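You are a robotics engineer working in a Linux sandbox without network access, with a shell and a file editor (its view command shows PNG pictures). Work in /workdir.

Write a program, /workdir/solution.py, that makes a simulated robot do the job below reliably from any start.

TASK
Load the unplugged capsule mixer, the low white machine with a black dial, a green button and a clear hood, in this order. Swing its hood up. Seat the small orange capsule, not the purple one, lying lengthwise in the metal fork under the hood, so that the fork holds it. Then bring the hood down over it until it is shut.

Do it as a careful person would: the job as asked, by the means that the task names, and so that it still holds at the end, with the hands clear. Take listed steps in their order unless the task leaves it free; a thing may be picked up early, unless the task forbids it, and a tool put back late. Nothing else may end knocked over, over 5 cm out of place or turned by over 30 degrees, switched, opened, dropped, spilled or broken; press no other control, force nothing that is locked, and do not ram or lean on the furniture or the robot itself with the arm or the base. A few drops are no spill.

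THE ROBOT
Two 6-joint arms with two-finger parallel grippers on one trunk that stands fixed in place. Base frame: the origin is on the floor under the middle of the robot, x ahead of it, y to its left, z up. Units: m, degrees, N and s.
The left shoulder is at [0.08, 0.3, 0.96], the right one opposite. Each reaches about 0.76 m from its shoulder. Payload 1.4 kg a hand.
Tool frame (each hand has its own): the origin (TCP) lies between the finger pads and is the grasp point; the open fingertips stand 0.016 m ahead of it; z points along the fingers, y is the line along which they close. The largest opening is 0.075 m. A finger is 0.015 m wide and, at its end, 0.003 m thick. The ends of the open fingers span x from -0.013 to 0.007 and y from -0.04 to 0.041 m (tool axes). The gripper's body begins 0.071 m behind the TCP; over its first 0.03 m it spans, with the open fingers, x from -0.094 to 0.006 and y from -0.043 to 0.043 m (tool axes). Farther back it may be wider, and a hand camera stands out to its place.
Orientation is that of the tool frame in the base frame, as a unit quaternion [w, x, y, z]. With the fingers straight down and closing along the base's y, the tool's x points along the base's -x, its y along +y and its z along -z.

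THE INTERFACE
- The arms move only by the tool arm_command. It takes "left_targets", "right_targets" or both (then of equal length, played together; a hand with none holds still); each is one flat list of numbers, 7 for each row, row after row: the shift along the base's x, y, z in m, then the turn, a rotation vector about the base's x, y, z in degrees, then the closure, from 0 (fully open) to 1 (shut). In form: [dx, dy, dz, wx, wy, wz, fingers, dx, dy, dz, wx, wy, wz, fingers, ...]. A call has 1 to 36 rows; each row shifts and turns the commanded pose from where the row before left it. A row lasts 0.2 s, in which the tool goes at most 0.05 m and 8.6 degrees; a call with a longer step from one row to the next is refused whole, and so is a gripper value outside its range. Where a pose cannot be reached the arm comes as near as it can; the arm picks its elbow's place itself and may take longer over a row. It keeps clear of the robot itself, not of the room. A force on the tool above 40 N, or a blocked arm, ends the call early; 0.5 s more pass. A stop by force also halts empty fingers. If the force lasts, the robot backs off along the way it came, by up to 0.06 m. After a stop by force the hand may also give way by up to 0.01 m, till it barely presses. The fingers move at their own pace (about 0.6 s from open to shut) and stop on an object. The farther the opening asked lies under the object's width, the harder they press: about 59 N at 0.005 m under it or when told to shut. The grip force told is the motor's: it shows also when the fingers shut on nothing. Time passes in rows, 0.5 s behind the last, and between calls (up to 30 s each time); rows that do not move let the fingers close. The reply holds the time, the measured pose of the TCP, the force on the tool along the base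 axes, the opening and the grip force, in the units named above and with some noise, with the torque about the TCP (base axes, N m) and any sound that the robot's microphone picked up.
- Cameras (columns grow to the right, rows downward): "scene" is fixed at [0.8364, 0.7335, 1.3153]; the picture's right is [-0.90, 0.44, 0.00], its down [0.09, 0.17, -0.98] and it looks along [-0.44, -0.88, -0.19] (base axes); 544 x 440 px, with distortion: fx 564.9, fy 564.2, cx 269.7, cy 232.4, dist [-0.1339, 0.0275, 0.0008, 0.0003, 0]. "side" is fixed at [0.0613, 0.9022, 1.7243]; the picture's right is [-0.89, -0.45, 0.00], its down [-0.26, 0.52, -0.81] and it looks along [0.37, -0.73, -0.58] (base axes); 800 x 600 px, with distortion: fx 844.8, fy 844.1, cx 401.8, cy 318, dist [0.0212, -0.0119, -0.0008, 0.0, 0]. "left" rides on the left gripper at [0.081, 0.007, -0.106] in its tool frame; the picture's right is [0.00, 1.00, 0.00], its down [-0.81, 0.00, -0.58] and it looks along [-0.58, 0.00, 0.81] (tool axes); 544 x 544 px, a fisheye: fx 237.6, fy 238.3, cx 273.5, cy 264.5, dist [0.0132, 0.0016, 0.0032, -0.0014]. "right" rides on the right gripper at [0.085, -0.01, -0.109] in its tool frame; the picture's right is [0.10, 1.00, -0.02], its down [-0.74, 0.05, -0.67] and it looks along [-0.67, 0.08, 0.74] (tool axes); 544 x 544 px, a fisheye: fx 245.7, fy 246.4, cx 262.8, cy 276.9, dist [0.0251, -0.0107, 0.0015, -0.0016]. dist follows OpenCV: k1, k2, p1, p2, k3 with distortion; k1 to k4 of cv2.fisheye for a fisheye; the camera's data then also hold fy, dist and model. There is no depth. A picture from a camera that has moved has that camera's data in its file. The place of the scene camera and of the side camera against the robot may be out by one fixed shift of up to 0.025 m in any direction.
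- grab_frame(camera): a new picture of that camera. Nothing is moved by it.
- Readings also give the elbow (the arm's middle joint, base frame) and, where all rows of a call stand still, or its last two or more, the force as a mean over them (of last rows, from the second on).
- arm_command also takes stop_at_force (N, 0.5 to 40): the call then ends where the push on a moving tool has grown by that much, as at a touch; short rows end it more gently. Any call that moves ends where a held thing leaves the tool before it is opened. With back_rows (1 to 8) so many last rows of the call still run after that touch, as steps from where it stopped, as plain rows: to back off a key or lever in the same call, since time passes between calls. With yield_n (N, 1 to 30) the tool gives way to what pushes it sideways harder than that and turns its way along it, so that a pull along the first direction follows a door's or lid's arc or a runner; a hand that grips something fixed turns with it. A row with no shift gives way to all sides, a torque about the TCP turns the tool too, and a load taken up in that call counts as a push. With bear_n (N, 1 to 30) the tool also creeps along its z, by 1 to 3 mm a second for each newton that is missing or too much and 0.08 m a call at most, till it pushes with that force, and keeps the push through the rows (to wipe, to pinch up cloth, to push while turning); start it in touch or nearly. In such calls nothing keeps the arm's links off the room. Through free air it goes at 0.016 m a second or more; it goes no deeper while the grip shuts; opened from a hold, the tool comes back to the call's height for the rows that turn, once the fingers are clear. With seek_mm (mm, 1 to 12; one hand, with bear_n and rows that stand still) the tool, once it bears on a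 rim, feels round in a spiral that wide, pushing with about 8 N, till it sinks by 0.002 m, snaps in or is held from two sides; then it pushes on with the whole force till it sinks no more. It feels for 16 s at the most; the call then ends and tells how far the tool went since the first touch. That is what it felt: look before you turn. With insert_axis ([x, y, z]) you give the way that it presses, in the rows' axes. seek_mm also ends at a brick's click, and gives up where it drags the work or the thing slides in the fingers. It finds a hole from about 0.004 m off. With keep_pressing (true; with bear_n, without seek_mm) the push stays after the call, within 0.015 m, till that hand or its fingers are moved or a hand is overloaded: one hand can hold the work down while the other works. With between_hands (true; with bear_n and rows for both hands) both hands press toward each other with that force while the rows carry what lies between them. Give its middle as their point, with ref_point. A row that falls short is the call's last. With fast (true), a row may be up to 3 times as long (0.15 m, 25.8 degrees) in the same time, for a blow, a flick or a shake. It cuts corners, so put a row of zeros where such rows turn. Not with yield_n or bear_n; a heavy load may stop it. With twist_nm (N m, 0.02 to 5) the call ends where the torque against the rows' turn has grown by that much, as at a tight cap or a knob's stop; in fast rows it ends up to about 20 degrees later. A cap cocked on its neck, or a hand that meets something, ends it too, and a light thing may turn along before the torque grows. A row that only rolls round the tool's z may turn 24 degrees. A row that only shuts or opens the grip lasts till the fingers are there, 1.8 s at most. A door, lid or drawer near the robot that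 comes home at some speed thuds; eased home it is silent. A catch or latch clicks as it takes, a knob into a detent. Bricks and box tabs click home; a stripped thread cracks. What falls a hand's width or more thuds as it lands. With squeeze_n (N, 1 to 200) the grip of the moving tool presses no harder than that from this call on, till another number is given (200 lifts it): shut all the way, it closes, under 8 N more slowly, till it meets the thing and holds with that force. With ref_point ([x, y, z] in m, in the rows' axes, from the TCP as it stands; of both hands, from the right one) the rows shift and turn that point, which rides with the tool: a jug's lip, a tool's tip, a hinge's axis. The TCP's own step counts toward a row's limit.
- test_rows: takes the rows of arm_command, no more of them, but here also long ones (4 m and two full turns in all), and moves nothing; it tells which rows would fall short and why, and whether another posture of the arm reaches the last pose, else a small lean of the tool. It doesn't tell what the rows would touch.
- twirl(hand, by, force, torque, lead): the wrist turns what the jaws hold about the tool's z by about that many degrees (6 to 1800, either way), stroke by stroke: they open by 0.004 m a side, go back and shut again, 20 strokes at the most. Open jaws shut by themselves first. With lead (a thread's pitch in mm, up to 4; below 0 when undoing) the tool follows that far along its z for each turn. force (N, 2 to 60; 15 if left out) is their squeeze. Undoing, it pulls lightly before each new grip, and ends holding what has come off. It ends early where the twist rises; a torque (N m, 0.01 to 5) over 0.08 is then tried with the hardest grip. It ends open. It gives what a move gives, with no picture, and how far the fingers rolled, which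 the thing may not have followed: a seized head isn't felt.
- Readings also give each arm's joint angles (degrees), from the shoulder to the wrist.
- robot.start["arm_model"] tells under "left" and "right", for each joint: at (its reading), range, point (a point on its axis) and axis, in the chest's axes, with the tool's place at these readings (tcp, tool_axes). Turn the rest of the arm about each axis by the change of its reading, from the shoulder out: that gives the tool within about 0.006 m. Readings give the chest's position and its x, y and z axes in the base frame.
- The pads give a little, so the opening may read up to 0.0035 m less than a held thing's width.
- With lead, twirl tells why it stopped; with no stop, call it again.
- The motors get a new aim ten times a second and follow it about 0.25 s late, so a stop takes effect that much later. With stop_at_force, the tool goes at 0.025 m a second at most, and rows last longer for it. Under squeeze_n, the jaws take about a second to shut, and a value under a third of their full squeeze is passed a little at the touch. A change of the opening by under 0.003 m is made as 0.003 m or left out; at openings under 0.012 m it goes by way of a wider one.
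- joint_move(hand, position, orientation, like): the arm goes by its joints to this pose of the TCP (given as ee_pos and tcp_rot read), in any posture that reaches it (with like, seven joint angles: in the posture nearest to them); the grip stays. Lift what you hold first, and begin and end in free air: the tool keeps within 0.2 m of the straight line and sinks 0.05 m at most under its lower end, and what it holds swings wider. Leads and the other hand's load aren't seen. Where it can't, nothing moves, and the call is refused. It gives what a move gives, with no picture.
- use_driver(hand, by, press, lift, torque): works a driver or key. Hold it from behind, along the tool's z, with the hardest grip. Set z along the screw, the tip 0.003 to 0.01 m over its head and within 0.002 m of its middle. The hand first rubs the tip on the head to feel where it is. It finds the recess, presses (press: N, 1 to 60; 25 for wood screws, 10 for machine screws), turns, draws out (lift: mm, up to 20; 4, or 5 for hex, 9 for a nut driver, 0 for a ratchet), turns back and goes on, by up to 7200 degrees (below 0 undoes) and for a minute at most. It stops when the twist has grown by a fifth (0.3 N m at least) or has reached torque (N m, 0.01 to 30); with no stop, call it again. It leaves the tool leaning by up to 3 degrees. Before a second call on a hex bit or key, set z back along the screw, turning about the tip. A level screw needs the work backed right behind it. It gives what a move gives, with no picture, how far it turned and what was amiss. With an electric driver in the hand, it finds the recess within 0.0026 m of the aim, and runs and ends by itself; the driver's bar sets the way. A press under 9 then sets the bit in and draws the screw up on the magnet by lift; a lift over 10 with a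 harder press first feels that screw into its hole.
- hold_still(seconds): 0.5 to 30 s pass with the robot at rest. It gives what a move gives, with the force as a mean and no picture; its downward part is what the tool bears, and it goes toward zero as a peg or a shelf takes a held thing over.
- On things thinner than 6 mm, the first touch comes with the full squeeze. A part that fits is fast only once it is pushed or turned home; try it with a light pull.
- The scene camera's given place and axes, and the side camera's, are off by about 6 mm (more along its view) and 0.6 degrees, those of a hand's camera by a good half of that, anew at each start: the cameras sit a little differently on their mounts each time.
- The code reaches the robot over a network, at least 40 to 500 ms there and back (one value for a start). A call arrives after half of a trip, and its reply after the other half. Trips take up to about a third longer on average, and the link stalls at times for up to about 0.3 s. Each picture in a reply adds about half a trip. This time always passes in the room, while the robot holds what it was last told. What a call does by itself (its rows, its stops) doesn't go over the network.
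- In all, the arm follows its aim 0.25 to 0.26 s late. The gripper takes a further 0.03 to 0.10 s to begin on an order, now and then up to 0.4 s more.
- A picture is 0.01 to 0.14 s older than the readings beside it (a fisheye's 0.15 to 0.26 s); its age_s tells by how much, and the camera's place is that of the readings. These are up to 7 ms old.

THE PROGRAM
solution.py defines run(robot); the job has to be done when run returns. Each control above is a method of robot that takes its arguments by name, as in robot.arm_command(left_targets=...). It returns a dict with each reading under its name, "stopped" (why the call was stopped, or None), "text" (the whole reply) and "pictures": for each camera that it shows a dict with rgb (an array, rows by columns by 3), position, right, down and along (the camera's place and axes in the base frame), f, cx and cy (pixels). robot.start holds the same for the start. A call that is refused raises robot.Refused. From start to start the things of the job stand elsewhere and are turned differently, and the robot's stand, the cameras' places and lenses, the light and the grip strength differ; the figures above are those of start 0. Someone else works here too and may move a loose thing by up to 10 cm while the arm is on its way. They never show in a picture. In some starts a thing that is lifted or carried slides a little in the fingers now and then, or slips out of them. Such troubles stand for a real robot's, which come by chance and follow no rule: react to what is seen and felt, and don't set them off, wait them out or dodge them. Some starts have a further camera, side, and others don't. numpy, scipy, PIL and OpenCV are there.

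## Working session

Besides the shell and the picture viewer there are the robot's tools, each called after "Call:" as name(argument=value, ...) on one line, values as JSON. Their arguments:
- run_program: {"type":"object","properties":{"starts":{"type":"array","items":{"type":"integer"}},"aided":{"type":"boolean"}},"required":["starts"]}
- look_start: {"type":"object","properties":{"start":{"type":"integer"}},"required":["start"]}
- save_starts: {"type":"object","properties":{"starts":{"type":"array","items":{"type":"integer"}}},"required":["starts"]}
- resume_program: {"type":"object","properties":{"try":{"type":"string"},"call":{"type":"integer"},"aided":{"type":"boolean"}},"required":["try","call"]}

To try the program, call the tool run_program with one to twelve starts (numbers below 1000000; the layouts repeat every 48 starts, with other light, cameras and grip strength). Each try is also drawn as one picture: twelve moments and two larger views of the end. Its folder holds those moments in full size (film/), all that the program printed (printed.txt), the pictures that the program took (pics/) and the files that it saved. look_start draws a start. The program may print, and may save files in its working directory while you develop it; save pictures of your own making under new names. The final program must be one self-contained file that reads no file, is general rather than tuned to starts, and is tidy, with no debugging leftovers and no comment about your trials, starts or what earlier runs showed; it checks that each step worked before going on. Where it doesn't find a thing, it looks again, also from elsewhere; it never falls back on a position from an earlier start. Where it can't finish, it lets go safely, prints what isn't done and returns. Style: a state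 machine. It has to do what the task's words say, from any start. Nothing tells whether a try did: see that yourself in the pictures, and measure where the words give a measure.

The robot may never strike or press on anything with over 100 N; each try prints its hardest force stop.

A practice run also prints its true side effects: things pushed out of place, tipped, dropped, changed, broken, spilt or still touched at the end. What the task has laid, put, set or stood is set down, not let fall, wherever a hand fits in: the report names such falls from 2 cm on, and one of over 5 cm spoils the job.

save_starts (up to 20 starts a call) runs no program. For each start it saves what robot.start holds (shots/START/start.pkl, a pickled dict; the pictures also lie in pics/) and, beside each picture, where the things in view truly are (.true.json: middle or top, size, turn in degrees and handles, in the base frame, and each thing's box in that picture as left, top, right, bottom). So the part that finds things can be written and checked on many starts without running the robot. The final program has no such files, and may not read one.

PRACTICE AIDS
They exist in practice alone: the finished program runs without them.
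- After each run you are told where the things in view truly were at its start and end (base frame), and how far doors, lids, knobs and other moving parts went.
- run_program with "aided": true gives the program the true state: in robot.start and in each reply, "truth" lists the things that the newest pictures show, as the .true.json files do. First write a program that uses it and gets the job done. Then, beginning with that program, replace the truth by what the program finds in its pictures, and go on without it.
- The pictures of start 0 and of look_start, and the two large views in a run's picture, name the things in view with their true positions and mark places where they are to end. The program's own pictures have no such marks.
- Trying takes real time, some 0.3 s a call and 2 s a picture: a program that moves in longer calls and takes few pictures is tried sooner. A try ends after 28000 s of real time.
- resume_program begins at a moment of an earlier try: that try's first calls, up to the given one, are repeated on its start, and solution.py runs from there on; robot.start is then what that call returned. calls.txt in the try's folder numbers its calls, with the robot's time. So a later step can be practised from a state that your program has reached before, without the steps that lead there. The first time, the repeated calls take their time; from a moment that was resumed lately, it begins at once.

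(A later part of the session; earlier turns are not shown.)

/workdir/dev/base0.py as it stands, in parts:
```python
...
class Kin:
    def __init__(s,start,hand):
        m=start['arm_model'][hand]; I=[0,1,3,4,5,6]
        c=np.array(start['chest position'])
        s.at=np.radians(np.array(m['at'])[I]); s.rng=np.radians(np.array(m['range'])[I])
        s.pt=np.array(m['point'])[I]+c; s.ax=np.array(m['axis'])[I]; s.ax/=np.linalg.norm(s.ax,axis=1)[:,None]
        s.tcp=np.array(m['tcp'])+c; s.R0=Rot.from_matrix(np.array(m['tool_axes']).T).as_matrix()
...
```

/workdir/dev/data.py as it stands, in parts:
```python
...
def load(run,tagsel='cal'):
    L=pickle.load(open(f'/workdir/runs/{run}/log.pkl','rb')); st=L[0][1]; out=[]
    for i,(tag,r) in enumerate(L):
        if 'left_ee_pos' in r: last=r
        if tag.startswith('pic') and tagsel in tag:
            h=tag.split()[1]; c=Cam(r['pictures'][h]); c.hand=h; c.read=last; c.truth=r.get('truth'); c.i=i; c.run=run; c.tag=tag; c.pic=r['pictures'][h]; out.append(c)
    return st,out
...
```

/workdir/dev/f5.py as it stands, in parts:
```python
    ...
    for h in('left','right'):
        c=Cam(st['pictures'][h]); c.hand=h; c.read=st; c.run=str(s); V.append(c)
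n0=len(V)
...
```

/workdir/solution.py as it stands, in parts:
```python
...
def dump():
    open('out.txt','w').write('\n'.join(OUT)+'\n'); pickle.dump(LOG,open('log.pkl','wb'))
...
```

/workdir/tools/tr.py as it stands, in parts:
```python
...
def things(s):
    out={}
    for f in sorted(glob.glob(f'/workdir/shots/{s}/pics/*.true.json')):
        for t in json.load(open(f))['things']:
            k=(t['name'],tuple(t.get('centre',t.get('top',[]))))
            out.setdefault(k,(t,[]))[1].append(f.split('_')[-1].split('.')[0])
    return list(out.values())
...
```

View /workdir/pics/m.png

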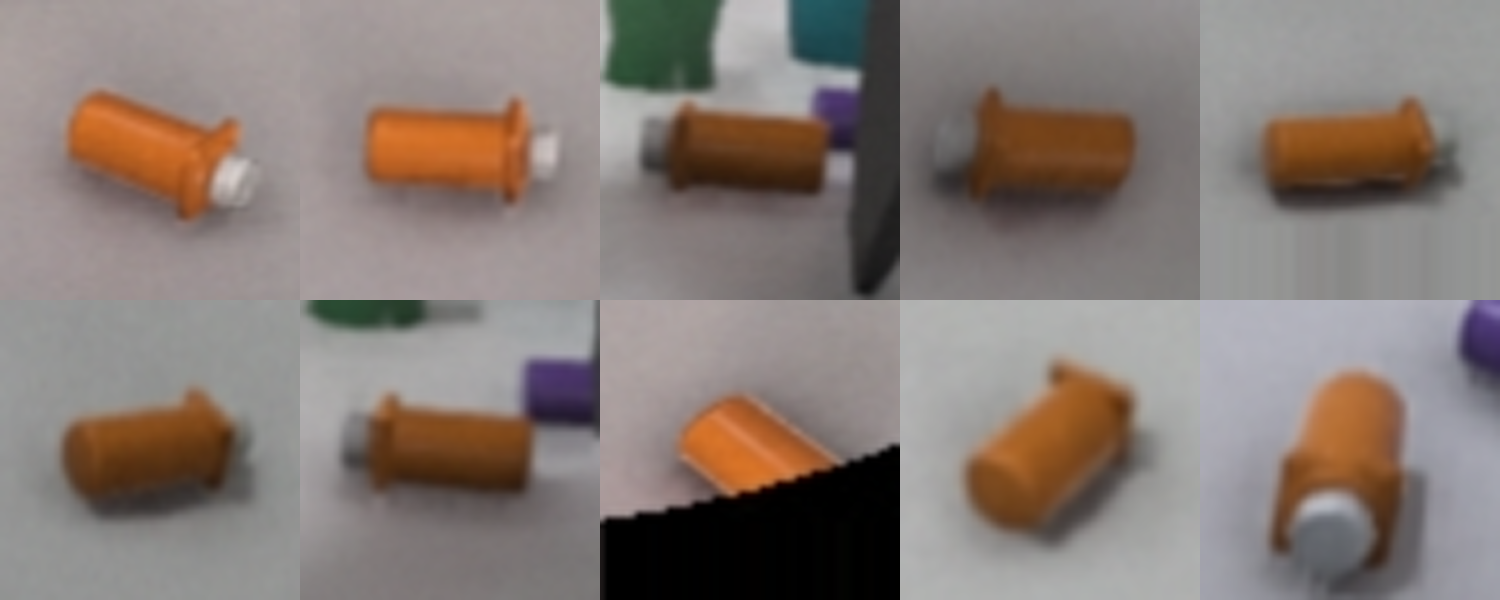

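```bash
cd /workdir; mkdir -p src; cat > src/10_geometry.py <<'E'
import itertools
from collections import namedtuple

import cv2
import numpy as np
from scipy.spatial.transform import Rotation

MM = 0.001
HANDS = ("left", "right")
UP = np.array([0.0, 0.0, 1.0])


class Trouble(Exception):
    """A step did not work out."""


# ---------------------------------------------------------------- geometry

def turn(vector):
    return cv2.Rodrigues(np.asarray(vector, float))[0]


def turn_vector(matrix):
    return Rotation.from_matrix(matrix).as_rotvec()


def unit(v):
    return v / (np.linalg.norm(v, axis=-1, keepdims=True) + 1e-15)


def wrap(degrees, period=360.0):
    return (degrees + period / 2) % period - period / 2


def heading(v):
    return np.degrees(np.arctan2(v[1], v[0]))


class Pose:
    """A rigid placement: pose(points) maps points, pose @ other chains."""

    def __init__(self, p=(0, 0, 0), R=None):
        self.p = np.array(p, float)
        self.R = np.eye(3) if R is None else R

    def __call__(self, points):
        return np.asarray(points, float) @ self.R.T + self.p

    def __matmul__(self, other):
        return Pose(self(other.p), self.R @ other.R)

    def inverse(self):
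        return Pose(-self.p @ self.R, self.R.T)

    def shifted(self, by):
        return Pose(self.p + by, self.R)

    def toward(self, other, share):
        spin = turn(share * turn_vector(other.R @ self.R.T))
        return Pose(self.p + share * (other.p - self.p), spin @ self.R)

    def gap(self, other):
        """Distance in m and angle in degrees to another pose."""
        angle = np.linalg.norm(turn_vector(other.R @ self.R.T))
        return np.linalg.norm(other.p - self.p), np.degrees(angle)


def tool_axes(azimuth, tilt, lean=0.0, roll=0.0):
    """Fingers tilted from straight down toward the azimuth, then leant sideways."""
    a, t, s, r = np.radians([azimuth, tilt, lean, roll])
    down = np.diag([-1.0, 1.0, -1.0])
    return turn([0, 0, a]) @ turn([s, 0, 0]) @ turn([0, -t, 0]) @ down @ turn([0, 0, r])


def putting(point, place, axes):
    """The tool pose with these axes that brings a point of the tool to a place."""
    return Pose(np.asarray(place) - axes @ point, axes)


def box(xs, ys, zs, radius=0.0):
    """Corner points (m) of a box given in mm, its edges rounded by the radius."""
    corners = np.array(list(itertools.product(xs, ys, zs)), float)
    if radius:
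        outward = np.sign(corners - corners.mean(0))[:, None]
        fan = unit(np.array(list(itertools.product((0.0, 1.0), repeat=3))[1:]))
        corners = (corners[:, None] + radius * outward * (fan - 1)).reshape(-1, 3)
    return corners * MM


def cylinder(first, second, radius):
    """Rim points (m) of a cylinder given in mm that lies along a coordinate axis."""
    angle = np.arange(24) * np.pi / 12
    ring = radius * np.c_[0 * angle, np.cos(angle), np.sin(angle)]
    ring = np.roll(ring, np.abs(np.subtract(first, second)).argmax(), axis=1)
    return np.r_[ring + first, ring + second] * MM


E
cat > src/20_shapes.py <<'E'
# ---------------------------------------------------------------- shapes
# A part is a convex shape. Its outline is sought where the colour mix (weights of
# red, green and blue) falls outward by at least the contrast, every few pixels.
Part = namedtuple("Part", "body points mix contrast spacing")
DARK = (-0.33, -0.33, -0.33)
ORANGE = (1.0, -0.2, -0.8)

# Mixer and shut hood: origin on the counter under the fork, x to the back, z up.
# Capsule: origin in its middle, x toward the plunger.
PARTS = {
    "tab": Part("hood", box((-82.5, -60.5), (-29.1, 29.1), (136.5, 143.1), 1.6), (-1.2, 0.4, 0.4), 0.06, 2.5),
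    "shell": Part("hood", box((-60.5, 68), (-74.2, 74.2), (96.8, 148.6)), (-1, 0.5, 0.5), 0.012, 6),
    "button": Part("mixer", cylinder((-107.6, -60, 46), (-103.7, -60, 46), 10.8), (-0.8, 0.8, -0.5), 0.05, 2),
    "dial": Part("mixer", cylinder((-121.9, 52, 46), (-103.7, 52, 46), 9.7), DARK, 0.06, 2.5),
    "panel": Part("mixer", box((-103.7, -102.7), (-83.5, 83.5), (16.5, 78.5)), DARK, 0.03, 6),
    "screen": Part("mixer", box((-103.7, -103.6), (-33.1, 16.9), (36.6, 58.5)), (-0.2, 1, -0.8), 0.012, 5),
    "fork": Part("mixer", box((-12, 12), (-21.5, 21.5), (104, 115), 1), DARK, 0.04, 2),
    "barrel": Part("capsule", cylinder((-16.5, 0, 0), (8, 0, 0), 6.2), ORANGE, 0.05, 1.5),
    "flange": Part("capsule", box((7.5, 10.5), (-7, 7), (-7, 7), 1), ORANGE, 0.05, 1.5),
}
FRONT = ("button", "dial", "panel", "screen")
HOOD = ("tab", "shell")
CAPSULE = ("barrel", "flange")

HINGE = np.array([73, 0, 99]) * MM
FORK_FLOOR = 107 * MM
CAPSULE_LENGTH = 33 * MM
CAPSULE_RADIUS = 7 * MM

# The gripper, in its tool frame.
FULL_OPENING = 75 * MM
FINGERTIP = np.array([3, 0, 18]) * MM
FINGERTIP_HALF_THICKNESS = 1.25 * MM


def hood_pose(angle):
    """The hood in the mixer's frame, swung up by this angle (radians)."""
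    swing = turn([0, angle, 0])
    return Pose(HINGE - swing @ HINGE, swing)


E
cat > src/30_picture.py <<'E'
# ---------------------------------------------------------------- pictures

Blob = namedtuple("Blob", "middle area")
# Points of a body, each of which belongs on the line through a pixel across a normal.
Marks = namedtuple("Marks", "body points pixels normals")


def point_marks(body, points, pixels):
    """Marks that tie points to pixels in both directions."""
    normals = np.tile(np.eye(2), (len(points), 1))
    return Marks(body, np.repeat(points, 2, axis=0), np.repeat(pixels, 2, axis=0), normals)


def sample(image, pixels, outside=0):
    """Interpolates an image at a two-dimensional array of pixel positions."""
    return cv2.remap(image, np.float32(pixels), None, cv2.INTER_LINEAR, borderValue=outside)


def blobs(mask, least):
    """Connected patches of a mask, the largest first."""
    _, _, stats, middles = cv2.connectedComponentsWithStats(np.uint8(mask))
    found = [Blob(m, s[4]) for m, s in zip(middles[1:], stats[1:]) if s[4] >= least]
    return sorted(found, key=lambda blob: -blob.area)


def camera_pose(data):
    axes = np.array([data["right"], data["down"], data["along"]], float).T
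    return Pose(data["position"], Rotation.from_matrix(axes).as_matrix())


class Picture:
    """A white-balanced picture of a hand's fisheye camera."""

    def __init__(self, data, hand, joints, opening):
        self.hand, self.joints, self.opening = hand, joints, opening
        self.focal = np.array([data["f"], data["fy"]])
        self.centre = np.array([data["cx"], data["cy"]])
        self.distortion = np.r_[np.asarray(data["dist"])[::-1], 1.0]
        raw = cv2.GaussianBlur(np.float32(data["rgb"]), (0, 0), 0.6)
        level = raw.mean(2)
        self.rgb = raw / np.median(raw[level >= np.percentile(level, 60)], axis=0)
        self.hidden = self.robot_mask()

    def robot_mask(self):
        """Large black areas: the grippers and the rim round the lens."""
        black = np.uint8((self.rgb.mean(2) < 0.42) & (np.ptp(self.rgb, axis=2) < 0.12))
        thick = cv2.morphologyEx(black, cv2.MORPH_OPEN, np.ones((7, 7)))
        _, labels, stats, _ = cv2.connectedComponentsWithStats(thick)
        mask = thick * (stats[labels, 4] > 2500)
        for _ in range(8):
            mask = cv2.dilate(mask, np.ones((3, 3))) * black
        return np.float32(cv2.dilate(mask, np.ones((5, 5))))

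    def colour(self, name):
        r, g, b = self.rgb.transpose(2, 0, 1)
        if name == "teal":
            return ((g + b) / 2 > 1.7 * r + 0.05) & (b > 0.8 * g) & (g > 0.65 * b)
        if name == "green":
            return g > 1.25 * np.maximum(r, b) + 0.03
        if name == "orange":
            return (r > 1.3 * g + 0.02) & (g > 1.2 * b + 0.01) & (r > 0.22)
        return self.rgb.max(2) < 0.38

    def project(self, points):
        """Pixels of points in the camera's frame."""
        side = np.hypot(points[..., 0], points[..., 1]) + 1e-12
        angle = np.arctan2(side, points[..., 2])
        bent = angle * np.polyval(self.distortion, np.minimum(angle, 1.4) ** 2)
        return points[..., :2] * (bent / side)[..., None] * self.focal + self.centre

    def ray(self, pixels):
        flat = (np.asarray(pixels, float) - self.centre) / self.focal
        angle = bent = np.linalg.norm(flat, axis=-1, keepdims=True)
        for _ in range(8):
            angle = bent / np.polyval(self.distortion, np.minimum(angle, 1.4) ** 2)
        return np.concatenate([unit(flat) * np.sin(angle), np.cos(angle)], axis=-1)

    def shows(self, pixels):
        return sample(self.hidden, pixels[None], 1)[0] < 0.1

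    def outline(self, points, pose, spacing):
        """Points, pixels and outward normals along the outline of a convex shape."""
        seen = pose(points)
        ahead = unit(seen.mean(0))
        across = unit(np.cross([0, 1, 0], ahead))
        depth = np.maximum(seen @ ahead, 5 * MM)
        flat = np.c_[seen @ across, seen @ np.cross(ahead, across)] / depth[:, None]
        first = cv2.convexHull(np.float32(1000 * flat), returnPoints=False).ravel()
        second = np.roll(first, -1)
        corners = self.project(seen)
        lengths = np.linalg.norm(corners[second] - corners[first], axis=1) + 1e-9
        ends = np.cumsum(lengths)
        count = max(4, int(ends[-1] / spacing))
        along = (np.arange(count) + 0.5) * ends[-1] / count
        side = np.searchsorted(ends, along)
        span = points[second[side]] - points[first[side]]
        spots = points[second[side]] - ((ends[side] - along) / lengths[side])[:, None] * span
        pixels = self.project(pose(spots))
        tangents = unit(self.project(pose(spots + 1e-3 * span)) - pixels)
        return spots, pixels, np.c_[tangents[:, 1], -tangents[:, 0]]

    def edges(self, part, pose, reach, covers=()):
        """Marks on the edges within reach (pixels) of a part's expected outline,
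        and how many were sought. Covers are outlines that hide it."""
        spots, pixels, normals = self.outline(part.points, pose, part.spacing)
        sought = self.shows(pixels)
        for cover in covers:
            sought &= [cv2.pointPolygonTest(np.float32(cover), tuple(p), True) < -0.3 for p in pixels]
        steps = np.arange(-reach - 1.5, reach + 1.6, 0.5)
        lines = pixels[:, None] + steps[:, None] * normals[:, None]
        level = sample(self.rgb, lines) @ np.float32(part.mix)
        fall = level[:, :-4] - level[:, 4:]
        fall[sample(self.hidden, lines[:, 2:-2], 1) > 0.1] = np.nan
        before, here, after, steps = fall[:, :-2], fall[:, 1:-1], fall[:, 2:], steps[3:-3]
        score = np.where((here >= before) & (here > after), here, 0) * np.exp(-0.5 * (steps / reach) ** 2)
        rows = np.flatnonzero(sought & (score.max(1) > part.contrast))
        best = rows, score.argmax(1)[rows]
        bend = np.minimum(before[best] - 2 * here[best] + after[best], -1e-9)
        offsets = steps[best[1]] + 0.25 * (before[best] - after[best]) / bend
        found = pixels[rows] + offsets[:, None] * normals[rows]
        return Marks(part.body, spots[rows], found, normals[rows]), int(sought.sum())

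    def fingertip(self, pixel, direction, reach=16):
        """The end of the black finger that points in this direction near this pixel."""
        normal = np.array([-direction[1], direction[0]])
        along = np.arange(-reach - 12, reach, 0.25)
        across = np.arange(-reach - 8, reach + 8, 0.25)
        patch = sample(self.rgb.max(2), pixel + along[:, None, None] * direction + across[:, None] * normal)
        limit = np.percentile(patch[:40], 4) + 0.12
        for _ in range(2):
            count, labels, stats, _ = cv2.connectedComponentsWithStats(np.uint8(patch < limit))
            rooted = [k for k in range(1, count) if stats[k, 1] == 0]
            finger = labels == max(rooted, key=lambda k: stats[k, 4], default=-1)
            widths = finger.sum(1) / 4
            end = max(np.flatnonzero(widths >= 1.5), default=0)
            if not 40 < end < len(along) - 12:
                return None
            middle = np.nonzero(finger[end - 12:end - 3])[1].mean()
            behind = np.percentile(patch[end - 20:end + 16, max(0, int(middle) - 28):int(middle) + 28], 60)
            limit = (behind + np.median(patch[end - 40:end - 12][finger[end - 40:end - 12]])) / 2
        if behind - limit < 0.1 or not (5 < widths[end - 12] < 9.5 and 8 < widths[end - 40] < 17.5):
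            return None
        return pixel + along[end] * direction + (across[0] + middle / 4) * normal


E
cat > src/40_arm.py <<'E'
# ---------------------------------------------------------------- arms

class Chain:
    """Kinematics of an arm as its motors read it."""
    USED = [0, 1, 3, 4, 5, 6]
    ELBOW_LEAST = np.radians(25)

    def __init__(self, start, hand):
        model = start["arm_model"][hand]
        chest = Pose(start["chest position"], np.array(start["chest axes"]).T)
        self.rest = np.radians(model["at"])[self.USED]
        self.low, self.high = (np.radians(model["range"])[self.USED] + np.radians([4, -4])).T
        self.low[2] = self.ELBOW_LEAST
        self.points = chest(np.array(model["point"])[self.USED])
        self.axes = unit(np.array(model["axis"])[self.USED]) @ chest.R.T
        self.tool = chest @ Pose(model["tcp"], Rotation.from_matrix(np.array(model["tool_axes"]).T).as_matrix())

    def links(self, joints):
        """The tool's pose, and a point and the direction of each joint's axis."""
        moved, points, axes = Pose(), [], []
        for point, axis, angle in zip(self.points, self.axes, joints - self.rest):
            points.append(moved(point))
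            axes.append(moved.R @ axis)
            spin = turn(axis * angle)
            moved = moved @ Pose(point - spin @ point, spin)
        return moved @ self.tool, np.array(points), np.array(axes)

    def forward(self, joints):
        return self.links(joints)[0]

    def jacobian(self, joints):
        tool, points, axes = self.links(joints)
        return np.r_[np.cross(axes, tool.p - points).T, axes.T]

    def solve(self, target, joints, forward=None, limited=True):
        """Joint angles near these that bring the tool to the target, and the miss in m."""
        weights = np.array([1, 1, 1, 0.2, 0.2, 0.2])
        miss = np.inf
        for _ in range(40):
            tool = (forward or self.forward)(joints)
            error = weights * np.r_[target.p - tool.p, turn_vector(target.R @ tool.R.T)]
            before, miss = miss, np.linalg.norm(error)
            if miss < 2e-5 or abs(before - miss) < 1e-3 * miss:
                break
            slope = weights[:, None] * self.jacobian(joints)
            step = np.linalg.solve(slope.T @ slope + 2e-5 * np.eye(6), slope.T @ error)
            joints = joints + step * min(1, 0.4 / np.abs(step).max())
            if limited:
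                joints = np.clip(joints, self.low, self.high)
        return joints, miss


class Arm:
    """Drives an arm through joint angles, leading each joint by its friction and sag."""
    FRICTION = np.radians([0.25, 0.4, 0.6, 0.6, 0.45, 0.35])

    def __init__(self, robot, hand):
        self.robot, self.hand = robot, hand
        self.chain = Chain(robot.start, hand)
        self.base = self.chain.points[0]
        self.read(robot.start)
        self.mount = self.pose.inverse() @ camera_pose(robot.start["pictures"][hand])
        self.aim = self.pose
        self.aimed_opening = FULL_OPENING
        self.sag = np.zeros(6)
        self.sense = np.zeros(6)

    def read(self, reply):
        w, x, y, z = reply[self.hand + "_tcp_rot"]
        self.pose = Pose(reply[self.hand + "_ee_pos"], Rotation.from_quat([x, y, z, w]).as_matrix())
        rough = np.radians(reply[self.hand + "_joint angles"])[Chain.USED]
        self.joints = self.chain.solve(self.pose, rough, limited=False)[0]
        self.opening = reply[self.hand + "_grip_width"]
        self.force = np.array(reply[self.hand + "_wrist_force"])

    def send(self, poses, **options):
        """Commands one row for each pose. Tells whether all of them were played."""
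        closure = float(np.clip(1 - self.aimed_opening / FULL_OPENING, 0, 1))
        for first in range(0, len(poses), 36):
            rows = []
            for pose in poses[first:first + 36]:
                spin = np.degrees(turn_vector(pose.R @ self.aim.R.T))
                rows += np.r_[pose.p - self.aim.p, spin, closure].tolist()
                self.aim = pose
            reply = self.robot.arm_command(**{self.hand + "_targets": rows}, **options)
            self.read(reply)
            if reply["stopped"] or "out of reach" in reply["text"]:
                self.aim = self.pose
                return False
        return True

    def follow(self, path, free=True, **options):
        """Plays joint angles row by row. A move in free air teaches the sag."""
        poses, start = [], self.joints
        for before, joints in zip([start] + path, path):
            moving = np.abs(joints - before) > np.radians(0.03)
            self.sense = np.where(moving, np.sign(joints - before), self.sense)
            poses.append(self.chain.forward(joints + self.sag + self.sense * self.FRICTION))
        played = self.send(poses + poses[-1:], **options)
        if played and free:
            self.sag = np.clip(self.sag + 0.8 * (path[-1] - self.joints), -0.025, 0.025)
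        return played

    def grip(self, opening, **options):
        """Moves the fingers alone and returns the opening that they reach."""
        self.aimed_opening = opening
        self.send([self.aim] * 2, **options)
        return self.opening

    def picture(self):
        data = self.robot.grab_frame(camera=self.hand)["pictures"][self.hand]
        tool = camera_pose(data) @ self.mount.inverse()
        self.joints = self.chain.solve(tool, self.joints, limited=False)[0]
        return Picture(data, self.hand, self.joints, self.opening)


E
cat > src/50_belief.py <<'E'
# ---------------------------------------------------------------- belief

Fit = namedtuple("Fit", "state covariance matched sought")


def share(fit, names):
    """How much of the visible outlines of these parts a fit explains."""
    return sum(fit.matched.get(n, 0) for n in names) / max(1, sum(fit.sought.get(n, 0) for n in names))


class Belief:
    """A Kalman filter over where the things are and how each arm's readings are off."""
    MIXER, HOOD_ANGLE, CAPSULE = np.arange(4), np.array([4]), np.arange(5, 8)
    ARM = {"left": np.arange(8, 32), "right": np.arange(32, 56)}
    # An arm's errors: joint play, joint offsets, bending under its weight,
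    # shift of the whole arm, turn and shift of the camera on its bracket.
    PLAY = np.radians([0.12, 0.12, 0.15, 0.3, 0.3, 0.35])
    ARM_SPREAD = np.r_[PLAY, np.radians([0.7, 0.7, 0.8, 3, 1.5, 3]), [0.03] * 3,
                       [5 * MM] * 3, np.radians([0.45] * 3), [3 * MM] * 3]

    def __init__(self, arms):
        self.arms = arms
        self.state = np.zeros(56)
        self.covariance = np.diag(np.r_[np.ones(8), self.ARM_SPREAD, self.ARM_SPREAD] ** 2)
        self.seen_at = {hand: arm.joints for hand, arm in arms.items()}
        self.rest_slope = {hand: arm.chain.jacobian(arm.chain.rest) for hand, arm in arms.items()}

    @property
    def mixer(self):
        return self.body("mixer", self.state)

    @property
    def capsule(self):
        return self.body("capsule", self.state)

    @property
    def hood_angle(self):
        return np.degrees(self.state[4])

    @staticmethod
    def body(name, state):
        if name == "capsule":
            return Pose([state[5], state[6], state[2] + CAPSULE_RADIUS], turn([0, 0, state[7]]))
        mixer = Pose(state[:3], turn([0, 0, state[3]]))
        return mixer @ hood_pose(state[4]) if name == "hood" else mixer

    def tool(self, hand, joints=None, state=None):
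        """Where the tool truly is at these joint readings."""
        chain, rest = self.arms[hand].chain, self.rest_slope[hand]
        joints = self.arms[hand].joints if joints is None else joints
        errors = (self.state if state is None else state)[self.ARM[hand]]
        bending = np.r_[0, errors[12:15], 0, 0] * (chain.jacobian(joints)[2] - rest[2])
        tool = chain.forward(joints + errors[:6] + errors[6:12] + bending)
        return tool.shifted(errors[15:18] - rest[:3] @ errors[6:12])

    def mount(self, hand, state=None):
        errors = (self.state if state is None else state)[self.ARM[hand]]
        return self.arms[hand].mount @ Pose(errors[21:24], turn(errors[18:21]))

    def camera(self, picture, state=None):
        return self.tool(picture.hand, picture.joints, state) @ self.mount(picture.hand, state)

    def joints_for(self, hand, pose, near=None):
        """Joint readings at which the tool truly has this pose, or None."""
        chain = self.arms[hand].chain
        joints, miss = chain.solve(pose, chain.rest if near is None else near, lambda q: self.tool(hand, q))
        return joints if miss < 0.5 * MM else None

    def forget(self, where, spread, values=None):
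        self.covariance[where, :] = self.covariance[:, where] = 0
        self.covariance[where, where] = np.square(spread)
        if values is not None:
            self.state[where] = values

    def loosen(self, where, spread):
        self.covariance[where, where] += np.square(spread)

    def accept(self, fit):
        self.state, self.covariance = fit.state.copy(), fit.covariance.copy()

    def arrive(self, picture):
        """The joints' play is partly new after each move; the fingertips locate the camera."""
        hand, play = picture.hand, self.ARM[picture.hand][:6]
        kept = 0.93 * np.exp(-np.linalg.norm(picture.joints - self.seen_at[hand]) / 0.7)
        self.seen_at[hand] = picture.joints
        self.state[play] *= kept
        self.covariance[play, :] *= kept
        self.covariance[:, play] *= kept
        self.loosen(play, self.PLAY * np.sqrt(1 - kept ** 2))
        if picture.opening < 0.6 * FULL_OPENING:
            return
        marks = []
        for side in (-1, 1):
            tip = FINGERTIP + [0, side * (picture.opening / 2 + FINGERTIP_HALF_THICKNESS), 0]
            root = tip + np.array([0, side * 2.5, -16]) * MM
            expected, behind = picture.project(self.mount(hand).inverse()([tip, root]))
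            found = picture.fingertip(expected, unit(expected - behind))
            if found is not None:
                marks += [point_marks("tool", [tip], [found])] * 4
        if marks:
            state = self.adjust(picture, marks, self.state, 4)[0]
            self.state, self.covariance = self.adjust(picture, marks, state, 1)

    def in_view(self, picture, state):
        """Each body's pose in the camera's frame."""
        to_camera = self.camera(picture, state).inverse()
        poses = {name: to_camera @ self.body(name, state) for name in ("mixer", "hood", "capsule")}
        return dict(poses, tool=self.mount(picture.hand, state).inverse())

    def misses(self, picture, marks, state):
        poses = self.in_view(picture, state)
        return np.concatenate([((picture.project(poses[m.body](m.points)) - m.pixels) * m.normals).sum(1)
                               for m in marks])

    def adjust(self, picture, marks, state, noise):
        """State and covariance that best agree with the belief and with marks this noisy (pixels)."""
        misses = self.misses(picture, marks, state)
        slope = np.zeros((len(misses), len(state)))
        for k in np.r_[:8, self.ARM[picture.hand]]:
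            nudged = state.copy()
            nudged[k] += 1e-6
            slope[:, k] = (self.misses(picture, marks, nudged) - misses) / 1e-6
        known = np.linalg.inv(self.covariance)
        for _ in range(4):
            weighted = slope.T / (noise ** 2 + (misses / 0.7) ** 2)
            information = known + weighted @ slope
            state = state - np.linalg.solve(information, weighted @ misses + known @ (state - self.state))
            misses = self.misses(picture, marks, state)
        covariance = np.linalg.inv(information)
        return state, (covariance + covariance.T) / 2

    def fit(self, picture, names, reaches, state=None):
        """Draws the outlines of these parts onto the picture's edges, from coarse to fine."""
        state = self.state if state is None else state
        covariance, found = self.covariance, {}
        for reach in reaches:
            found = find_edges(picture, names, self.in_view(picture, state), reach)
            state, covariance = self.adjust(picture, [marks for marks, _ in found.values()], state, reach / 2.5)
        matched = {name: int((np.abs(self.misses(picture, [marks], state)) < 1.2).sum())
                   for name, (marks, _) in found.items()}
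        return Fit(state, covariance, matched, {name: sought for name, (_, sought) in found.items()})


def find_edges(picture, names, poses, reach):
    """Marks and the number sought for each part, given the bodies' poses in the camera's frame."""
    found = {}
    for name in names:
        part = PARTS[name]
        others = [PARTS[other] for other in CAPSULE if name in CAPSULE and other != name]
        covers = [picture.outline(other.points, poses[other.body], 2)[1] for other in others]
        found[name] = picture.edges(part, poses[part.body], reach, covers)
    return found


E
cat > src/60_sight.py <<'E'
# ---------------------------------------------------------------- finding things

class Sight:
    """Finds the mixer and the capsule in pictures and keeps the belief up to date."""

    def __init__(self, belief):
        self.belief = belief
        self.knows_mixer = False
        self.knows_capsule = False

    def mixer_parts(self, picture, state):
        """The mixer's parts that face this camera."""
        eye = self.belief.in_view(picture, state)["mixer"].inverse().p
        names = HOOD
        if unit(PARTS["panel"].points.mean(0) - eye)[0] > 0.2:
            names += FRONT
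        if state[4] > np.radians(45) and eye[2] > FORK_FLOOR:
            names += ("fork",)
        return names

    @staticmethod
    def convincing(fit, least):
        """Whether a fit explains the mixer's bold parts, so many of them at least."""
        bold = [n for n in ("tab", "button", "dial", "fork") if fit.sought.get(n, 0) >= 10]
        return sum(share(fit, [n]) > 0.55 for n in bold) >= max(least, len(bold) - 1)

    def track_mixer(self, picture, reaches=(6, 4, 2.5, 2.5)):
        """Refines the belief by a mixer that is about where it is expected."""
        fit = self.belief.fit(picture, self.mixer_parts(picture, self.belief.state), reaches)
        good = self.convincing(fit, 1) and share(fit, fit.sought) > 0.45 and sum(fit.matched.values()) > 40
        if good:
            self.belief.accept(fit)
        return good

    def mixer_guesses(self, picture):
        """Mixer poses (camera frame) that put a tab and a dial beside a green patch, best first."""
        to_camera = self.belief.camera(picture).R.T
        teal, black = (cv2.GaussianBlur(np.float32(mask), (0, 0), 1.5) for mask in
                       (picture.colour("teal"), picture.colour("black") * (1 - picture.hidden)))
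        button, dial = PARTS["button"].points.mean(0), PARTS["dial"].points.mean(0)
        tab = hood_pose(self.belief.state[4])(PARTS["tab"].points.mean(0))
        probes = np.r_[tab + np.outer([-22, 0, 22, -42, 42], [0, MM, 0]),
                       dial + np.outer([0, -24, 24], [0, 0, MM])] - button
        guesses = []
        for blob in blobs(picture.colour("green"), 12)[:8]:
            ray = picture.ray(blob.middle)
            facing_range = picture.focal[0] * 10.8 * MM * np.sqrt(np.pi / blob.area)
            places = facing_range * np.geomspace(0.45, 1.3, 40)[:, None] * ray
            turns = np.array([turn(ray * roll) @ to_camera @ turn([0, 0, yaw])
                              for yaw in np.radians(heading(ray @ to_camera) + np.arange(-78, 79, 3))
                              for roll in np.radians([-6, -3, 0, 3, 6])])
            pixels = picture.project((probes @ turns.transpose(0, 2, 1))[:, None] + places[:, None])
            pixels = pixels.reshape(-1, len(probes), 2)
            score = (np.maximum(sample(teal, pixels[:, :5]) @ [1, 1, 1, -1, -1], 0) / 3
                     * np.maximum(sample(black, pixels[:, 5:]) @ [1, -0.5, -0.5], 0))
            which, where = divmod(score.argmax(), len(places))
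            if score.max() > 0.15:
                guesses.append((score.max(), Pose(places[where] - turns[which] @ button, turns[which])))
        return [pose for _, pose in sorted(guesses, key=lambda guess: -guess[0])]

    def find_mixer(self, picture):
        """Searches the whole picture for the mixer."""
        belief = self.belief
        tab = hood_pose(belief.state[4])(PARTS["tab"].points.mean(0) + np.outer([-22, 22], [0, MM, 0]))
        keys = np.r_[tab, [PARTS["button"].points.mean(0), PARTS["dial"].points.mean(0)]]
        for guess in self.mixer_guesses(picture):
            before = Fit(belief.state.copy(), belief.covariance.copy(), {}, {})
            placed = belief.camera(picture) @ guess
            if not self.knows_mixer:
                belief.forget(belief.MIXER, [0.1, 0.1, 0.1, 0.5], [*placed.p, np.radians(heading(placed.R[:, 0]))])
            marks, state = [point_marks("mixer", keys, picture.project(guess(keys)))] * 4, belief.state
            for noise in (20, 4):
                state = belief.adjust(picture, marks, state, noise)[0]
            state = belief.fit(picture, ("tab", "button", "dial"), (7, 4), state).state
            fit = belief.fit(picture, self.mixer_parts(picture, state), (6, 4, 2.5, 2.5), state)
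            if self.convincing(fit, 3):
                belief.accept(fit)
                self.knows_mixer = True
                return True
            belief.accept(before)
        return False

    def capsule_spots(self, picture):
        """Orange patches that have the capsule's size if they lie on the counter."""
        camera, spots = self.belief.camera(picture), []
        for blob in blobs(picture.colour("orange"), 15)[:8]:
            ray = camera.R @ picture.ray(blob.middle)
            distance = (self.belief.capsule.p[2] - camera.p[2]) / min(ray[2], -1e-3)
            size = np.sqrt(blob.area) * distance / picture.focal[0]
            if distance < 0.7 and 10 * MM < size < 26 * MM:
                spots.append(camera.p + distance * ray)
        return spots

    def track_capsule(self, picture):
        """Refines the belief by a capsule that still lies where it was."""
        fit = self.belief.fit(picture, CAPSULE, (7, 4, 2.5, 2.5))
        shift, angle = self.belief.capsule.gap(self.belief.body("capsule", fit.state))
        good = share(fit, CAPSULE) > 0.7 and sum(fit.matched.values()) > 15 and shift < 10 * MM and angle < 20
        if good:
            self.belief.accept(fit)
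        return good

    def find_capsule(self, picture):
        """Searches the whole picture for the capsule lying on the counter."""
        belief, fits = self.belief, []
        before = Fit(belief.state.copy(), belief.covariance.copy(), {}, {})
        to_camera = belief.camera(picture).inverse()
        for spot in self.capsule_spots(picture):
            poses = [Pose(spot, turn([0, 0, yaw])) for yaw in np.radians(np.arange(0, 360, 10))]
            poses = [pose @ Pose([3 * MM, 0, 0]) for pose in poses]
            scores = np.array([capsule_overlap(picture, to_camera @ pose) for pose in poses])
            peaks = np.flatnonzero((scores >= np.roll(scores, 1)) & (scores > np.roll(scores, -1)) & (scores > 0.5))
            for k in sorted(peaks, key=lambda k: -scores[k])[:4]:
                belief.forget(belief.CAPSULE, [0.05, 0.05, 0.5], [*poses[k].p[:2], np.radians(10 * k)])
                fit = belief.fit(picture, CAPSULE, (3, 2.5, 2.5))
                fits.append((capsule_overlap(picture, belief.in_view(picture, fit.state)["capsule"]), fit))
        overlap, fit = max(fits, key=lambda pair: pair[0], default=(0, None))
        good = overlap > 0.72 and share(fit, CAPSULE) > 0.7
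        belief.accept(fit if good else before)
        self.knows_capsule |= good
        return good


def capsule_overlap(picture, pose):
    """How well (0 to 1) a capsule at this pose in the camera's frame covers the orange around it."""
    outlines = [picture.outline(PARTS[name].points, pose, 1)[1] for name in CAPSULE]
    low = np.floor(np.vstack(outlines).min(0)) - 6
    width, height = np.minimum(np.ceil(np.vstack(outlines).max(0)) + 7 - low, 200).astype(int)
    drawn = np.zeros((4 * height, 4 * width), np.float32)
    for outline in outlines:
        cv2.fillPoly(drawn, [np.int32(np.round((outline - low) * 4 + 1.5))], 1)
    drawn = cv2.GaussianBlur(cv2.resize(drawn, (width, height), interpolation=cv2.INTER_AREA), (0, 0), 0.9)
    grid = low + np.dstack(np.meshgrid(np.arange(width), np.arange(height)))
    orange = sample(picture.rgb, grid) @ np.float32(ORANGE)
    orange = np.clip((orange - 0.04) / max(0.8 * np.percentile(orange, 95) - 0.04, 0.12), 0, 1)
    visible = sample(picture.hidden, grid, 1) < 0.1
    return np.minimum(drawn, orange)[visible].sum() / (np.maximum(drawn, orange)[visible].sum() + 1)


E
cat > dev/off.py <<'E'
# offline helpers on top of the real sources
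import glob,pickle,sys,time
for _f in sorted(glob.glob('/workdir/src/*.py')): exec(compile(open(_f).read(),_f,'exec'))
np.set_printoptions(precision=4,suppress=True,linewidth=200)
class Fake:
    def __init__(s,st): s.start=st
def loadrun(run):
    L=pickle.load(open(f'/workdir/runs/{run}/log.pkl','rb')); st=L[0][1]
    arms={h:Arm(Fake(st),h) for h in HANDS}; P=[]
    for i,e in enumerate(L):
        tag,r=e[:2]
        if 'left_ee_pos' in r:
            for a in arms.values(): a.read(r)
        if tag.startswith(('pic left','pic right')):
            a=arms[tag.split()[1]]; a.robot.grab_frame=lambda camera: r; p=a.picture(); p.raw=r['pictures'][a.hand]['rgb']; p.truth=r.get('truth'); p.tag=tag; p.i=i; p.extra=e[2] if len(e)>2 else None; P.append(p)
    return st,arms,P
def draw(p,poses,names,size=(480,360),z=4,pad=15,lines=True):
    A=np.vstack([p.outline(PARTS[n].points,poses[PARTS[n].body],2.5)[1] for n in names])
    lo=np.clip(A.min(0)-pad,0,520); hi=np.clip(A.max(0)+pad,20,543); s=min(np.array(size)/(hi-lo)); c=(lo+hi)/2
    M=np.array([[-s,0,size[0]/2+s*c[0]],[0,-s,size[1]/2+s*c[1]]]); im=cv2.warpAffine(p.raw,M,size,flags=cv2.INTER_CUBIC)
    if lines:
        for u in A@M[:,:2].T+M[:,2]: cv2.circle(im,tuple(np.clip(u*16,-1e5,1e5).astype(int)),12,(0,255,255) if names[0] in CAPSULE else (255,0,0),-1,cv2.LINE_AA,4)
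    cv2.putText(im,str(p.i),(3,14),0,.5,(255,255,0)); return im
def sheet(ims,n,f='/workdir/pics/m.png'):
    ims=list(ims)+[0*ims[0]]*(-len(ims)%n); cv2.imwrite(f,np.vstack([np.hstack(ims[i:i+n]) for i in range(0,len(ims),n)])[...,::-1])
def tget(T,name): return [t for t in T if t['name']==name]
E
cat > dev/t1.py <<'E'
exec(open('/workdir/dev/off.py').read())
for s in range(4):
    st,arms,P=loadrun(f'005_start{s}'); B=Belief(arms); S=Sight(B); B.forget(B.HOOD_ANGLE,.002)
    m=tget(st['truth'],'capsule mixer')[0]; o=np.r_[tget(st['truth'],'mixer fork inside')[0]['top'][:2],m['foot_top_z'][0]]
    c=[t for t in tget(st['truth'],'cement capsule') if t['yaw']!=m['yaw']][0]; line=''
    for k,p in enumerate(P[:21]):
        t=time.time(); B.arrive(p); r='F' if k in(0,11) and S.find_mixer(p) else 'T' if S.track_mixer(p) else 'f' if S.find_mixer(p) else '-'
        cr='T' if S.knows_capsule and S.track_capsule(p) else 'F' if k>10 and S.find_capsule(p) else '-'
        line+=r+cr+' '
        if k in(0,2,10,11,12,18,20): print(s,k,r,((B.mixer.p-o)*1e3).round(1),'%.1f'%(np.degrees(B.state[3])-m['yaw']-90),cr,*((((B.capsule.p-c['centre'])*1e3).round(1),'%.0f'%wrap(np.degrees(B.state[7])-c['yaw']),'%.2f'%capsule_overlap(p,B.in_view(p,B.state)['capsule'])) if k>10 else ()),'t %.1f'%(time.time()-t))
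    print(line)
E
python3 dev/t1.py
```

```text
0 0 F [ 6.4  0.9 -0.2] 0.6 - t 0.2
0 2 T [ 5.9 -1.1 -0.3] 0.3 - t 0.1
0 10 T [ 5.2  0.4 -0.9] 0.4 - t 0.1
0 11 T [ 0.4 -4.1 -3.8] -0.1 F [-1.9  0.2 -3.8] 1 0.90 t 0.3
0 12 T [ 2.2 -1.9 -1.9] 0.0 - [ 0.8  0.  -1.9] 1 0.00 t 0.2
0 18 T [ 4.   1.1 -1.1] 0.2 T [ 2.8  1.  -1.1] 2 0.88 t 0.2
0 20 T [ 4.2  1.4 -1.2] 0.3 T [ 3.8  0.7 -1.2] 2 0.85 t 0.2
F- T- T- T- T- T- T- T- T- T- T- TF T- T- T- T- TT T- TT T- TT 
1 0 F [ 2.  -3.4 -1.1] -0.6 - t 0.2
1 2 T [ 3.3 -1.5  0. ] -0.1 - t 0.1
1 10 T [ 3.1 -1.4  0.6] -0.3 - t 0.1
1 11 - [ 3.1 -1.4  0.1] -0.3 F [19.6 12.6  0.1] -2 0.89 t 0.3
1 12 f [ 4.4  2.2 -0.4] -0.0 T [ 4.6  2.4 -0.4] 2 0.89 t 0.3
1 18 T [ 3.9 -0.3 -0.6] -0.5 T [ 2.   0.1 -0.6] 1 0.90 t 0.2
1 20 T [ 4.2  0.1 -0.5] -0.4 T [ 2.9  0.3 -0.5] 1 0.87 t 0.2
F- T- T- T- T- T- T- T- T- T- T- -F fT TT TT TT TT TT TT TT TT 
2 0 F [-1.7 -9.4 -1. ] -1.8 - t 0.2
2 2 T [4.6 0.1 0.3] 0.4 - t 0.1
2 10 T [ 5.6  0.8 -0.1] 0.5 - t 0.1
2 11 - [ 5.6  0.8 -0.1] 0.5 - [-612.   176.    -0.1] 148 0.00 t 0.3
2 12 f [ 4.6  2.  -0.5] 0.3 - [-612.   176.    -0.5] 148 0.00 t 0.4
2 18 T [ 3.8  0.8 -0.9] 0.1 T [ 3.8  1.1 -0.9] -3 0.66 t 0.2
2 20 T [ 3.7  0.8 -0.8] 0.1 T [ 3.5  1.2 -0.8] -1 0.68 t 0.2
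F- T- T- T- T- T- T- T- T- T- T- -- f- TF TF T- TT T- TT -T TT 
3 0 - [-627.  -83. -861.] -4.0 - t 0.2
3 2 T [ 5.1 -2.4  1.5] -0.3 - t 0.1
3 10 T [ 4.2 -0.1  0.8] 0.2 - t 0.1
3 11 T [ 4.5  1.  -0.4] 0.1 F [ 3.2  1.2 -0.4] 2 0.90 t 0.4
3 12 T [4.  2.1 0. ] 0.2 T [3.2 1.8 0. ] 1 0.91 t 0.2
3 18 T [ 3.2  0.1 -0.1] -0.1 T [ 1.5  0.4 -0.1] 1 0.92 t 0.2
3 20 T [3.4 0.5 0.1] 0.0 T [2.4 0.6 0.1] 1 0.93 t 0.2
-- f- T- T- T- T- T- T- T- T- T- TF TT TF TF TT TT T- TT TT TT 
```

```bash
cd /workdir; python3 - <<'E'
s=open('src/60_sight.py').read()
s=s.replace("""    orange = np.clip((orange - 0.04) / max(0.8 * np.percentile(orange, 95) - 0.04, 0.12), 0, 1)""","""    orange -= np.median(np.r_[orange[0], orange[-1], orange[:, 0], orange[:, -1]]) + 0.03
    orange = np.clip(orange / max(0.75 * np.percentile(orange, 95), 0.1), 0, 1)""")
open('src/60_sight.py','w').write(s)
E
cat > src/70_hand.py <<'E'
# ---------------------------------------------------------------- moving among the things

def gripper_points(opening, camera):
    """Points on the fingers, the gripper's body, the wrist and the camera (tool frame)."""
    half = opening / 2 / MM
    sections = [((-4, 4), 3, 18), ((-8, 5), 5, 9), ((-13, 7), 8, 0), ((-22, 7), 13, -15),
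                ((-38, -15, 7), 18, -30), ((-60, -25, 7), 23, -45), ((-94, -44, 7), 26, -60)]
    points = [box(xs, (-half - thick, -half, half, half + thick), (z,)) for xs, thick, z in sections]
    points.append(box((-94, -44, 6), (-43, 0, 43), (-71, -100)))
    points.append(box((-80, -44, -10), (-33, 33), (-140, -180, -220)))
    points.append(camera + box((-6, 16), (-12, 12), (-18, 6)))
    return np.vstack(points)


def box_distance(points, shape, radius=0.0):
    """Signed distances of points from the rounded bounding box of a shape."""
    over = np.maximum(shape.min(0) + radius - points, points - shape.max(0) + radius)
    return np.linalg.norm(np.maximum(over, 0), axis=1) + np.minimum(over.max(1), 0) - radius


class Hand:
    """Moves a tool to true poses, as far as the belief knows them."""
    HOUSING = box((-103, 100), (-105, 105), (-30, 100))

    def __init__(self, arm, belief):
        self.arm, self.belief, self.name = arm, belief, arm.hand

    @property
    def pose(self):
        return self.belief.tool(self.name)

    def bearing(self, place):
        return heading(place - self.arm.base)

    def distance(self, place):
        return np.linalg.norm((place - self.arm.base)[:2])

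    def reaches(self, *poses):
        return all(self.belief.joints_for(self.name, pose) is not None for pose in poses)

    def perch(self, azimuth, tilt=40.0):
        """A drawn-in pose well above the work, facing this azimuth."""
        return Pose(self.arm.base + turn(UP * np.radians(azimuth)) @ [0.32, 0, 0.19], tool_axes(azimuth, tilt))

    def mixer_clearance(self, pose, opening=None):
        points = gripper_points(self.arm.opening if opening is None else opening, self.arm.mount.p)
        points = self.belief.mixer.inverse()(pose(points))
        on_hood = hood_pose(self.belief.state[4]).inverse()(points)
        return min(box_distance(points, self.HOUSING, 20 * MM).min(),
                   *(box_distance(points, PARTS[name].points).min() for name in ("dial", "button", "fork")),
                   *(box_distance(on_hood, PARTS[name].points).min() for name in HOOD))

    def clearance(self, pose):
        """Distance from the mixer and the counter."""
        height = pose(gripper_points(self.arm.opening, self.arm.mount.p))[:, 2].min() - self.belief.mixer.p[2]
        return min(height, self.mixer_clearance(pose))

    def path_through(self, poses, pace):
        """Joint angles row by row along straight lines through the poses, pace m a row."""
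        path, joints = [], self.arm.joints
        for start, end in zip([self.pose] + poses, poses):
            distance, angle = start.gap(end)
            count = int(max(distance / pace, angle / 6)) + 1
            for k in range(count):
                joints = self.belief.joints_for(self.name, start.toward(end, (k + 1) / count), joints)
                if joints is None:
                    raise Trouble(f"the {self.name} arm does not reach")
                path.append(joints)
        return path

    def glide(self, *poses, pace=20 * MM, **options):
        return self.arm.follow(self.path_through(list(poses), pace), **options)

    def settle(self, pose, pace=10 * MM, within=0.8 * MM):
        """Goes straight to a pose and works off what is missing."""
        for _ in range(4):
            if not self.glide(pose, pace=pace):
                raise Trouble(f"the {self.name} hand was stopped")
            if np.linalg.norm(self.pose(FINGERTIP) - pose(FINGERTIP)) < within:
                return

    def travel(self, pose):
        """Goes to a pose by the joints, on the first route that keeps clear of the things."""
        def retreats(end):
            raised = [end.shifted(UP * lift - end.R[:, 2] * back) for lift, back in ((0.05, 0), (0, 0.06), (0.1, 0.04))]
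            perch = self.perch(self.bearing(end.p))
            ways = [[]] + [[p] for p in raised] + [[p, perch] for p in raised]
            ways = [[self.belief.joints_for(self.name, p) for p in way] for way in ways]
            return [way for way in ways if all(joints is not None for joints in way)]

        goal = self.belief.joints_for(self.name, pose)
        if goal is None:
            raise Trouble(f"the {self.name} arm does not reach")
        needed = min(20 * MM, self.clearance(self.pose) - 2 * MM, self.clearance(pose) - 2 * MM)
        routes = [out + back[::-1] + [goal] for out in retreats(self.pose) for back in retreats(pose)]
        for route in sorted(routes, key=len):
            path = self.arm.joint_path(route)
            if all(self.clearance(self.belief.tool(self.name, joints)) > needed for joints in path):
                if not self.arm.follow(path):
                    raise Trouble(f"the {self.name} hand was stopped")
                return
        raise Trouble(f"the {self.name} hand has no clear way")


E
python3 - <<'E'
s=open('/workdir/src/40_arm.py').read()
s=s.replace('''    def follow(self''','''    def joint_path(self, stops):
        """Rows of joint angles through these stops."""
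        path = []
        for start, end in zip([self.joints] + stops, stops):
            rough = [self.chain.forward(joints) for joints in np.linspace(start, end, 7)]
            distance, angle = 6 * np.max([a.gap(b) for a, b in zip(rough, rough[1:])], axis=0)
            count = int(max(distance / 0.025, angle / 5.5, np.abs(end - start).max() / 0.12)) + 1
            path += list(np.linspace(start, end, count + 1)[1:])
        return path

    def follow(self''')
open('/workdir/src/40_arm.py','w').write(s)
E
cat > dev/wrap.py <<'E'

# ======== development wrapper
import pickle, traceback
np.set_printoptions(precision=4,suppress=True,linewidth=200)
LOG=[]; OUT=[]
def say(*a): OUT.append(' '.join(map(str,a)))
def tget(T,name): return [t for t in (T or []) if t['name']==name]
def mm(v): return (np.array(v)*1000).round(1)
class Rec:
    def __init__(s,r): s.r=r; s.start=r.start; s.Refused=r.Refused; LOG.append(['start',r.start]); s.truth=r.start.get('truth'); s.B=None; s.t=0
    def arm_command(s,**k):
        r=s.r.arm_command(**k); LOG.append(['go',r,k]); s.truth=r.get('truth'); s.t=r['t']
        x=[l for l in r['text'].split('\n') if not l.startswith(('left_','right_','t:','chest')) and 'joints allow' not in l]
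        if x: say('   !!',x)
        return r
    def grab_frame(s,camera):
        s.snap(); r=s.r.grab_frame(camera=camera); LOG.append(['pic '+camera,r]); s.truth=r.get('truth'); return r
    def snap(s):
        e=[e for e in LOG if e[0].startswith(('pic left','pic right'))]
        if e and len(e[-1])==2 and s.B is not None: e[-1].append((s.B.state.copy(),s.B.covariance.copy()))
    def __getattr__(s,n): return getattr(s.r,n)
    def tr(s):
        return ' '.join([f"hood {t['now']}" for t in tget(s.truth,'mixer hood')]+[f"cap {t['centre']} {t['yaw']} {t['tilt']}" for t in tget(s.truth,'cement capsule') if t['centre'] not in s.purple])
_binit=Belief.__init__
def _bi(s,arms): _binit(s,arms); arms['left'].robot.B=s
Belief.__init__=_bi
_follow=Arm.follow
def _fo(s,path,free=True,**k):
    r=_follow(s,path,free,**k); B=s.robot.B; t=B.tool(s.hand); e=t(FINGERTIP)-B.tool(s.hand,path[-1])(FINGERTIP)
    say(' ',len(LOG)-1,'%.0fs'%s.robot.t,s.hand[0],len(path),'tip',mm(B.mixer.inverse()(t(FINGERTIP))),'err',mm(e),'F',s.force,s.robot.tr()); return r
Arm.follow=_fo
_grip=Arm.grip
def _gr(s,o,**k):
    r=_grip(s,o,**k); say(' ',len(LOG)-1,s.hand[0],'grip',mm(o),'->',mm(r),LOG[-1][1][s.hand+'_gripper_force'],s.robot.tr()); return r
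Arm.grip=_gr
def _logged(cls,name):
    f=getattr(cls,name)
    def g(s,*a,**k):
        r=f(s,*a,**k); B=s.belief
        say('   ',len(LOG)-1,name,bool(r),*((mm(B.capsule.p),'%.0f'%np.degrees(B.state[7])) if 'caps' in name else (mm(B.mixer.p),'%.1f hood %.1f'%(np.degrees(B.state[3]),B.hood_angle)))); return r
    setattr(cls,name,g)
for _n in('track_mixer','find_mixer','track_capsule','find_capsule'): _logged(Sight,_n)
_main=run
def run(robot):
    r=Rec(robot); m=tget(r.truth,'capsule mixer'); r.purple=[t['centre'] for t in tget(r.truth,'cement capsule') if m and t['yaw']==m[0]['yaw']]
    try: _main(r)
    except Exception: say(traceback.format_exc()); print('EXCEPTION',traceback.format_exc()[-300:])
    finally:
        r.snap(); open('out.txt','w').write('\n'.join(OUT)+'\n'); pickle.dump(LOG,open('log.pkl','wb'))
E
cat > dev/e3.py <<'E'
def run(robot):
    arms={h:Arm(robot,h) for h in HANDS}; B=Belief(arms); S=Sight(B); H={h:Hand(arms[h],B) for h in HANDS}; B.forget(B.HOOD_ANGLE,.002)
    def look(h,cap=False):
        p=h.arm.picture(); B.arrive(p); S.knows_mixer and S.track_mixer(p) or S.find_mixer(p)
        if cap: S.knows_capsule and S.track_capsule(p) or S.find_capsule(p)
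    L,R=H['left'],H['right']
    for h,az in((L,-15),(R,20)):
        h.glide(h.pose.shifted([-.02,0,.08])); h.travel(h.perch(az)); p=h.arm.picture(); B.arrive(p); S.find_mixer(p)
    S.find_capsule(p)
    L.arm.grip(0.02)
    def at(x,y,z,tilt,ang=0): return B.mixer@putting(FINGERTIP,hood_pose(np.radians(ang))(np.array([x,y,z])*MM),tool_axes(0,tilt))
    L.travel(at(-150,0,180,60)); look(L)
    L.travel(at(-110,0,122,70)); look(L)
    for d in((0,0,3),(0,0,-3),(0,2,0),(0,0,0),(3,0,0),(0,-1,1)): L.glide(at(-110+d[0],d[1],122+d[2],70))
    L.settle(at(-68,0,122,70)); look(L); robot.grab_frame(camera='side')
    for a0,a1 in((0,30),(30,60),(60,80)):
        L.glide(*[at(-66,0,128,70+a/5,a) for a in range(a0,a1+1,5)],pace=.01,free=False); robot.grab_frame(camera='side')
        B.forget(B.HOOD_ANGLE,.1,np.radians(a1)); look(L)
        L.glide(at(-68,0,128,70+a1/5,a1-6),pace=.01,free=False); L.arm.grip(.02)
    L.glide(L.pose.shifted([-.08,0,0]),pace=.01); L.arm.grip(.033); B.loosen(B.HOOD_ANGLE,.1); look(L)
    L.glide(at(-110,0,220,60)); look(L)
    L.glide(at(-40,0,170,50)); look(L)
    L.settle(at(-10,0,145,50)); look(L)
    L.settle(at(0,0,125,50)); look(L); robot.grab_frame(camera='side')
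    R.travel(B.mixer@putting(FINGERTIP,np.array([-90,-130,210])*MM,tool_axes(50,50))); look(R)
E
cat > tools/mk.sh <<'E'
#!/bin/bash
cd /workdir; cat src/*.py $1 dev/wrap.py > solution.py; python3 -c "import solution"
E
chmod +x tools/mk.sh; tools/mk.sh dev/e3.py
```

```text
(no output)
```

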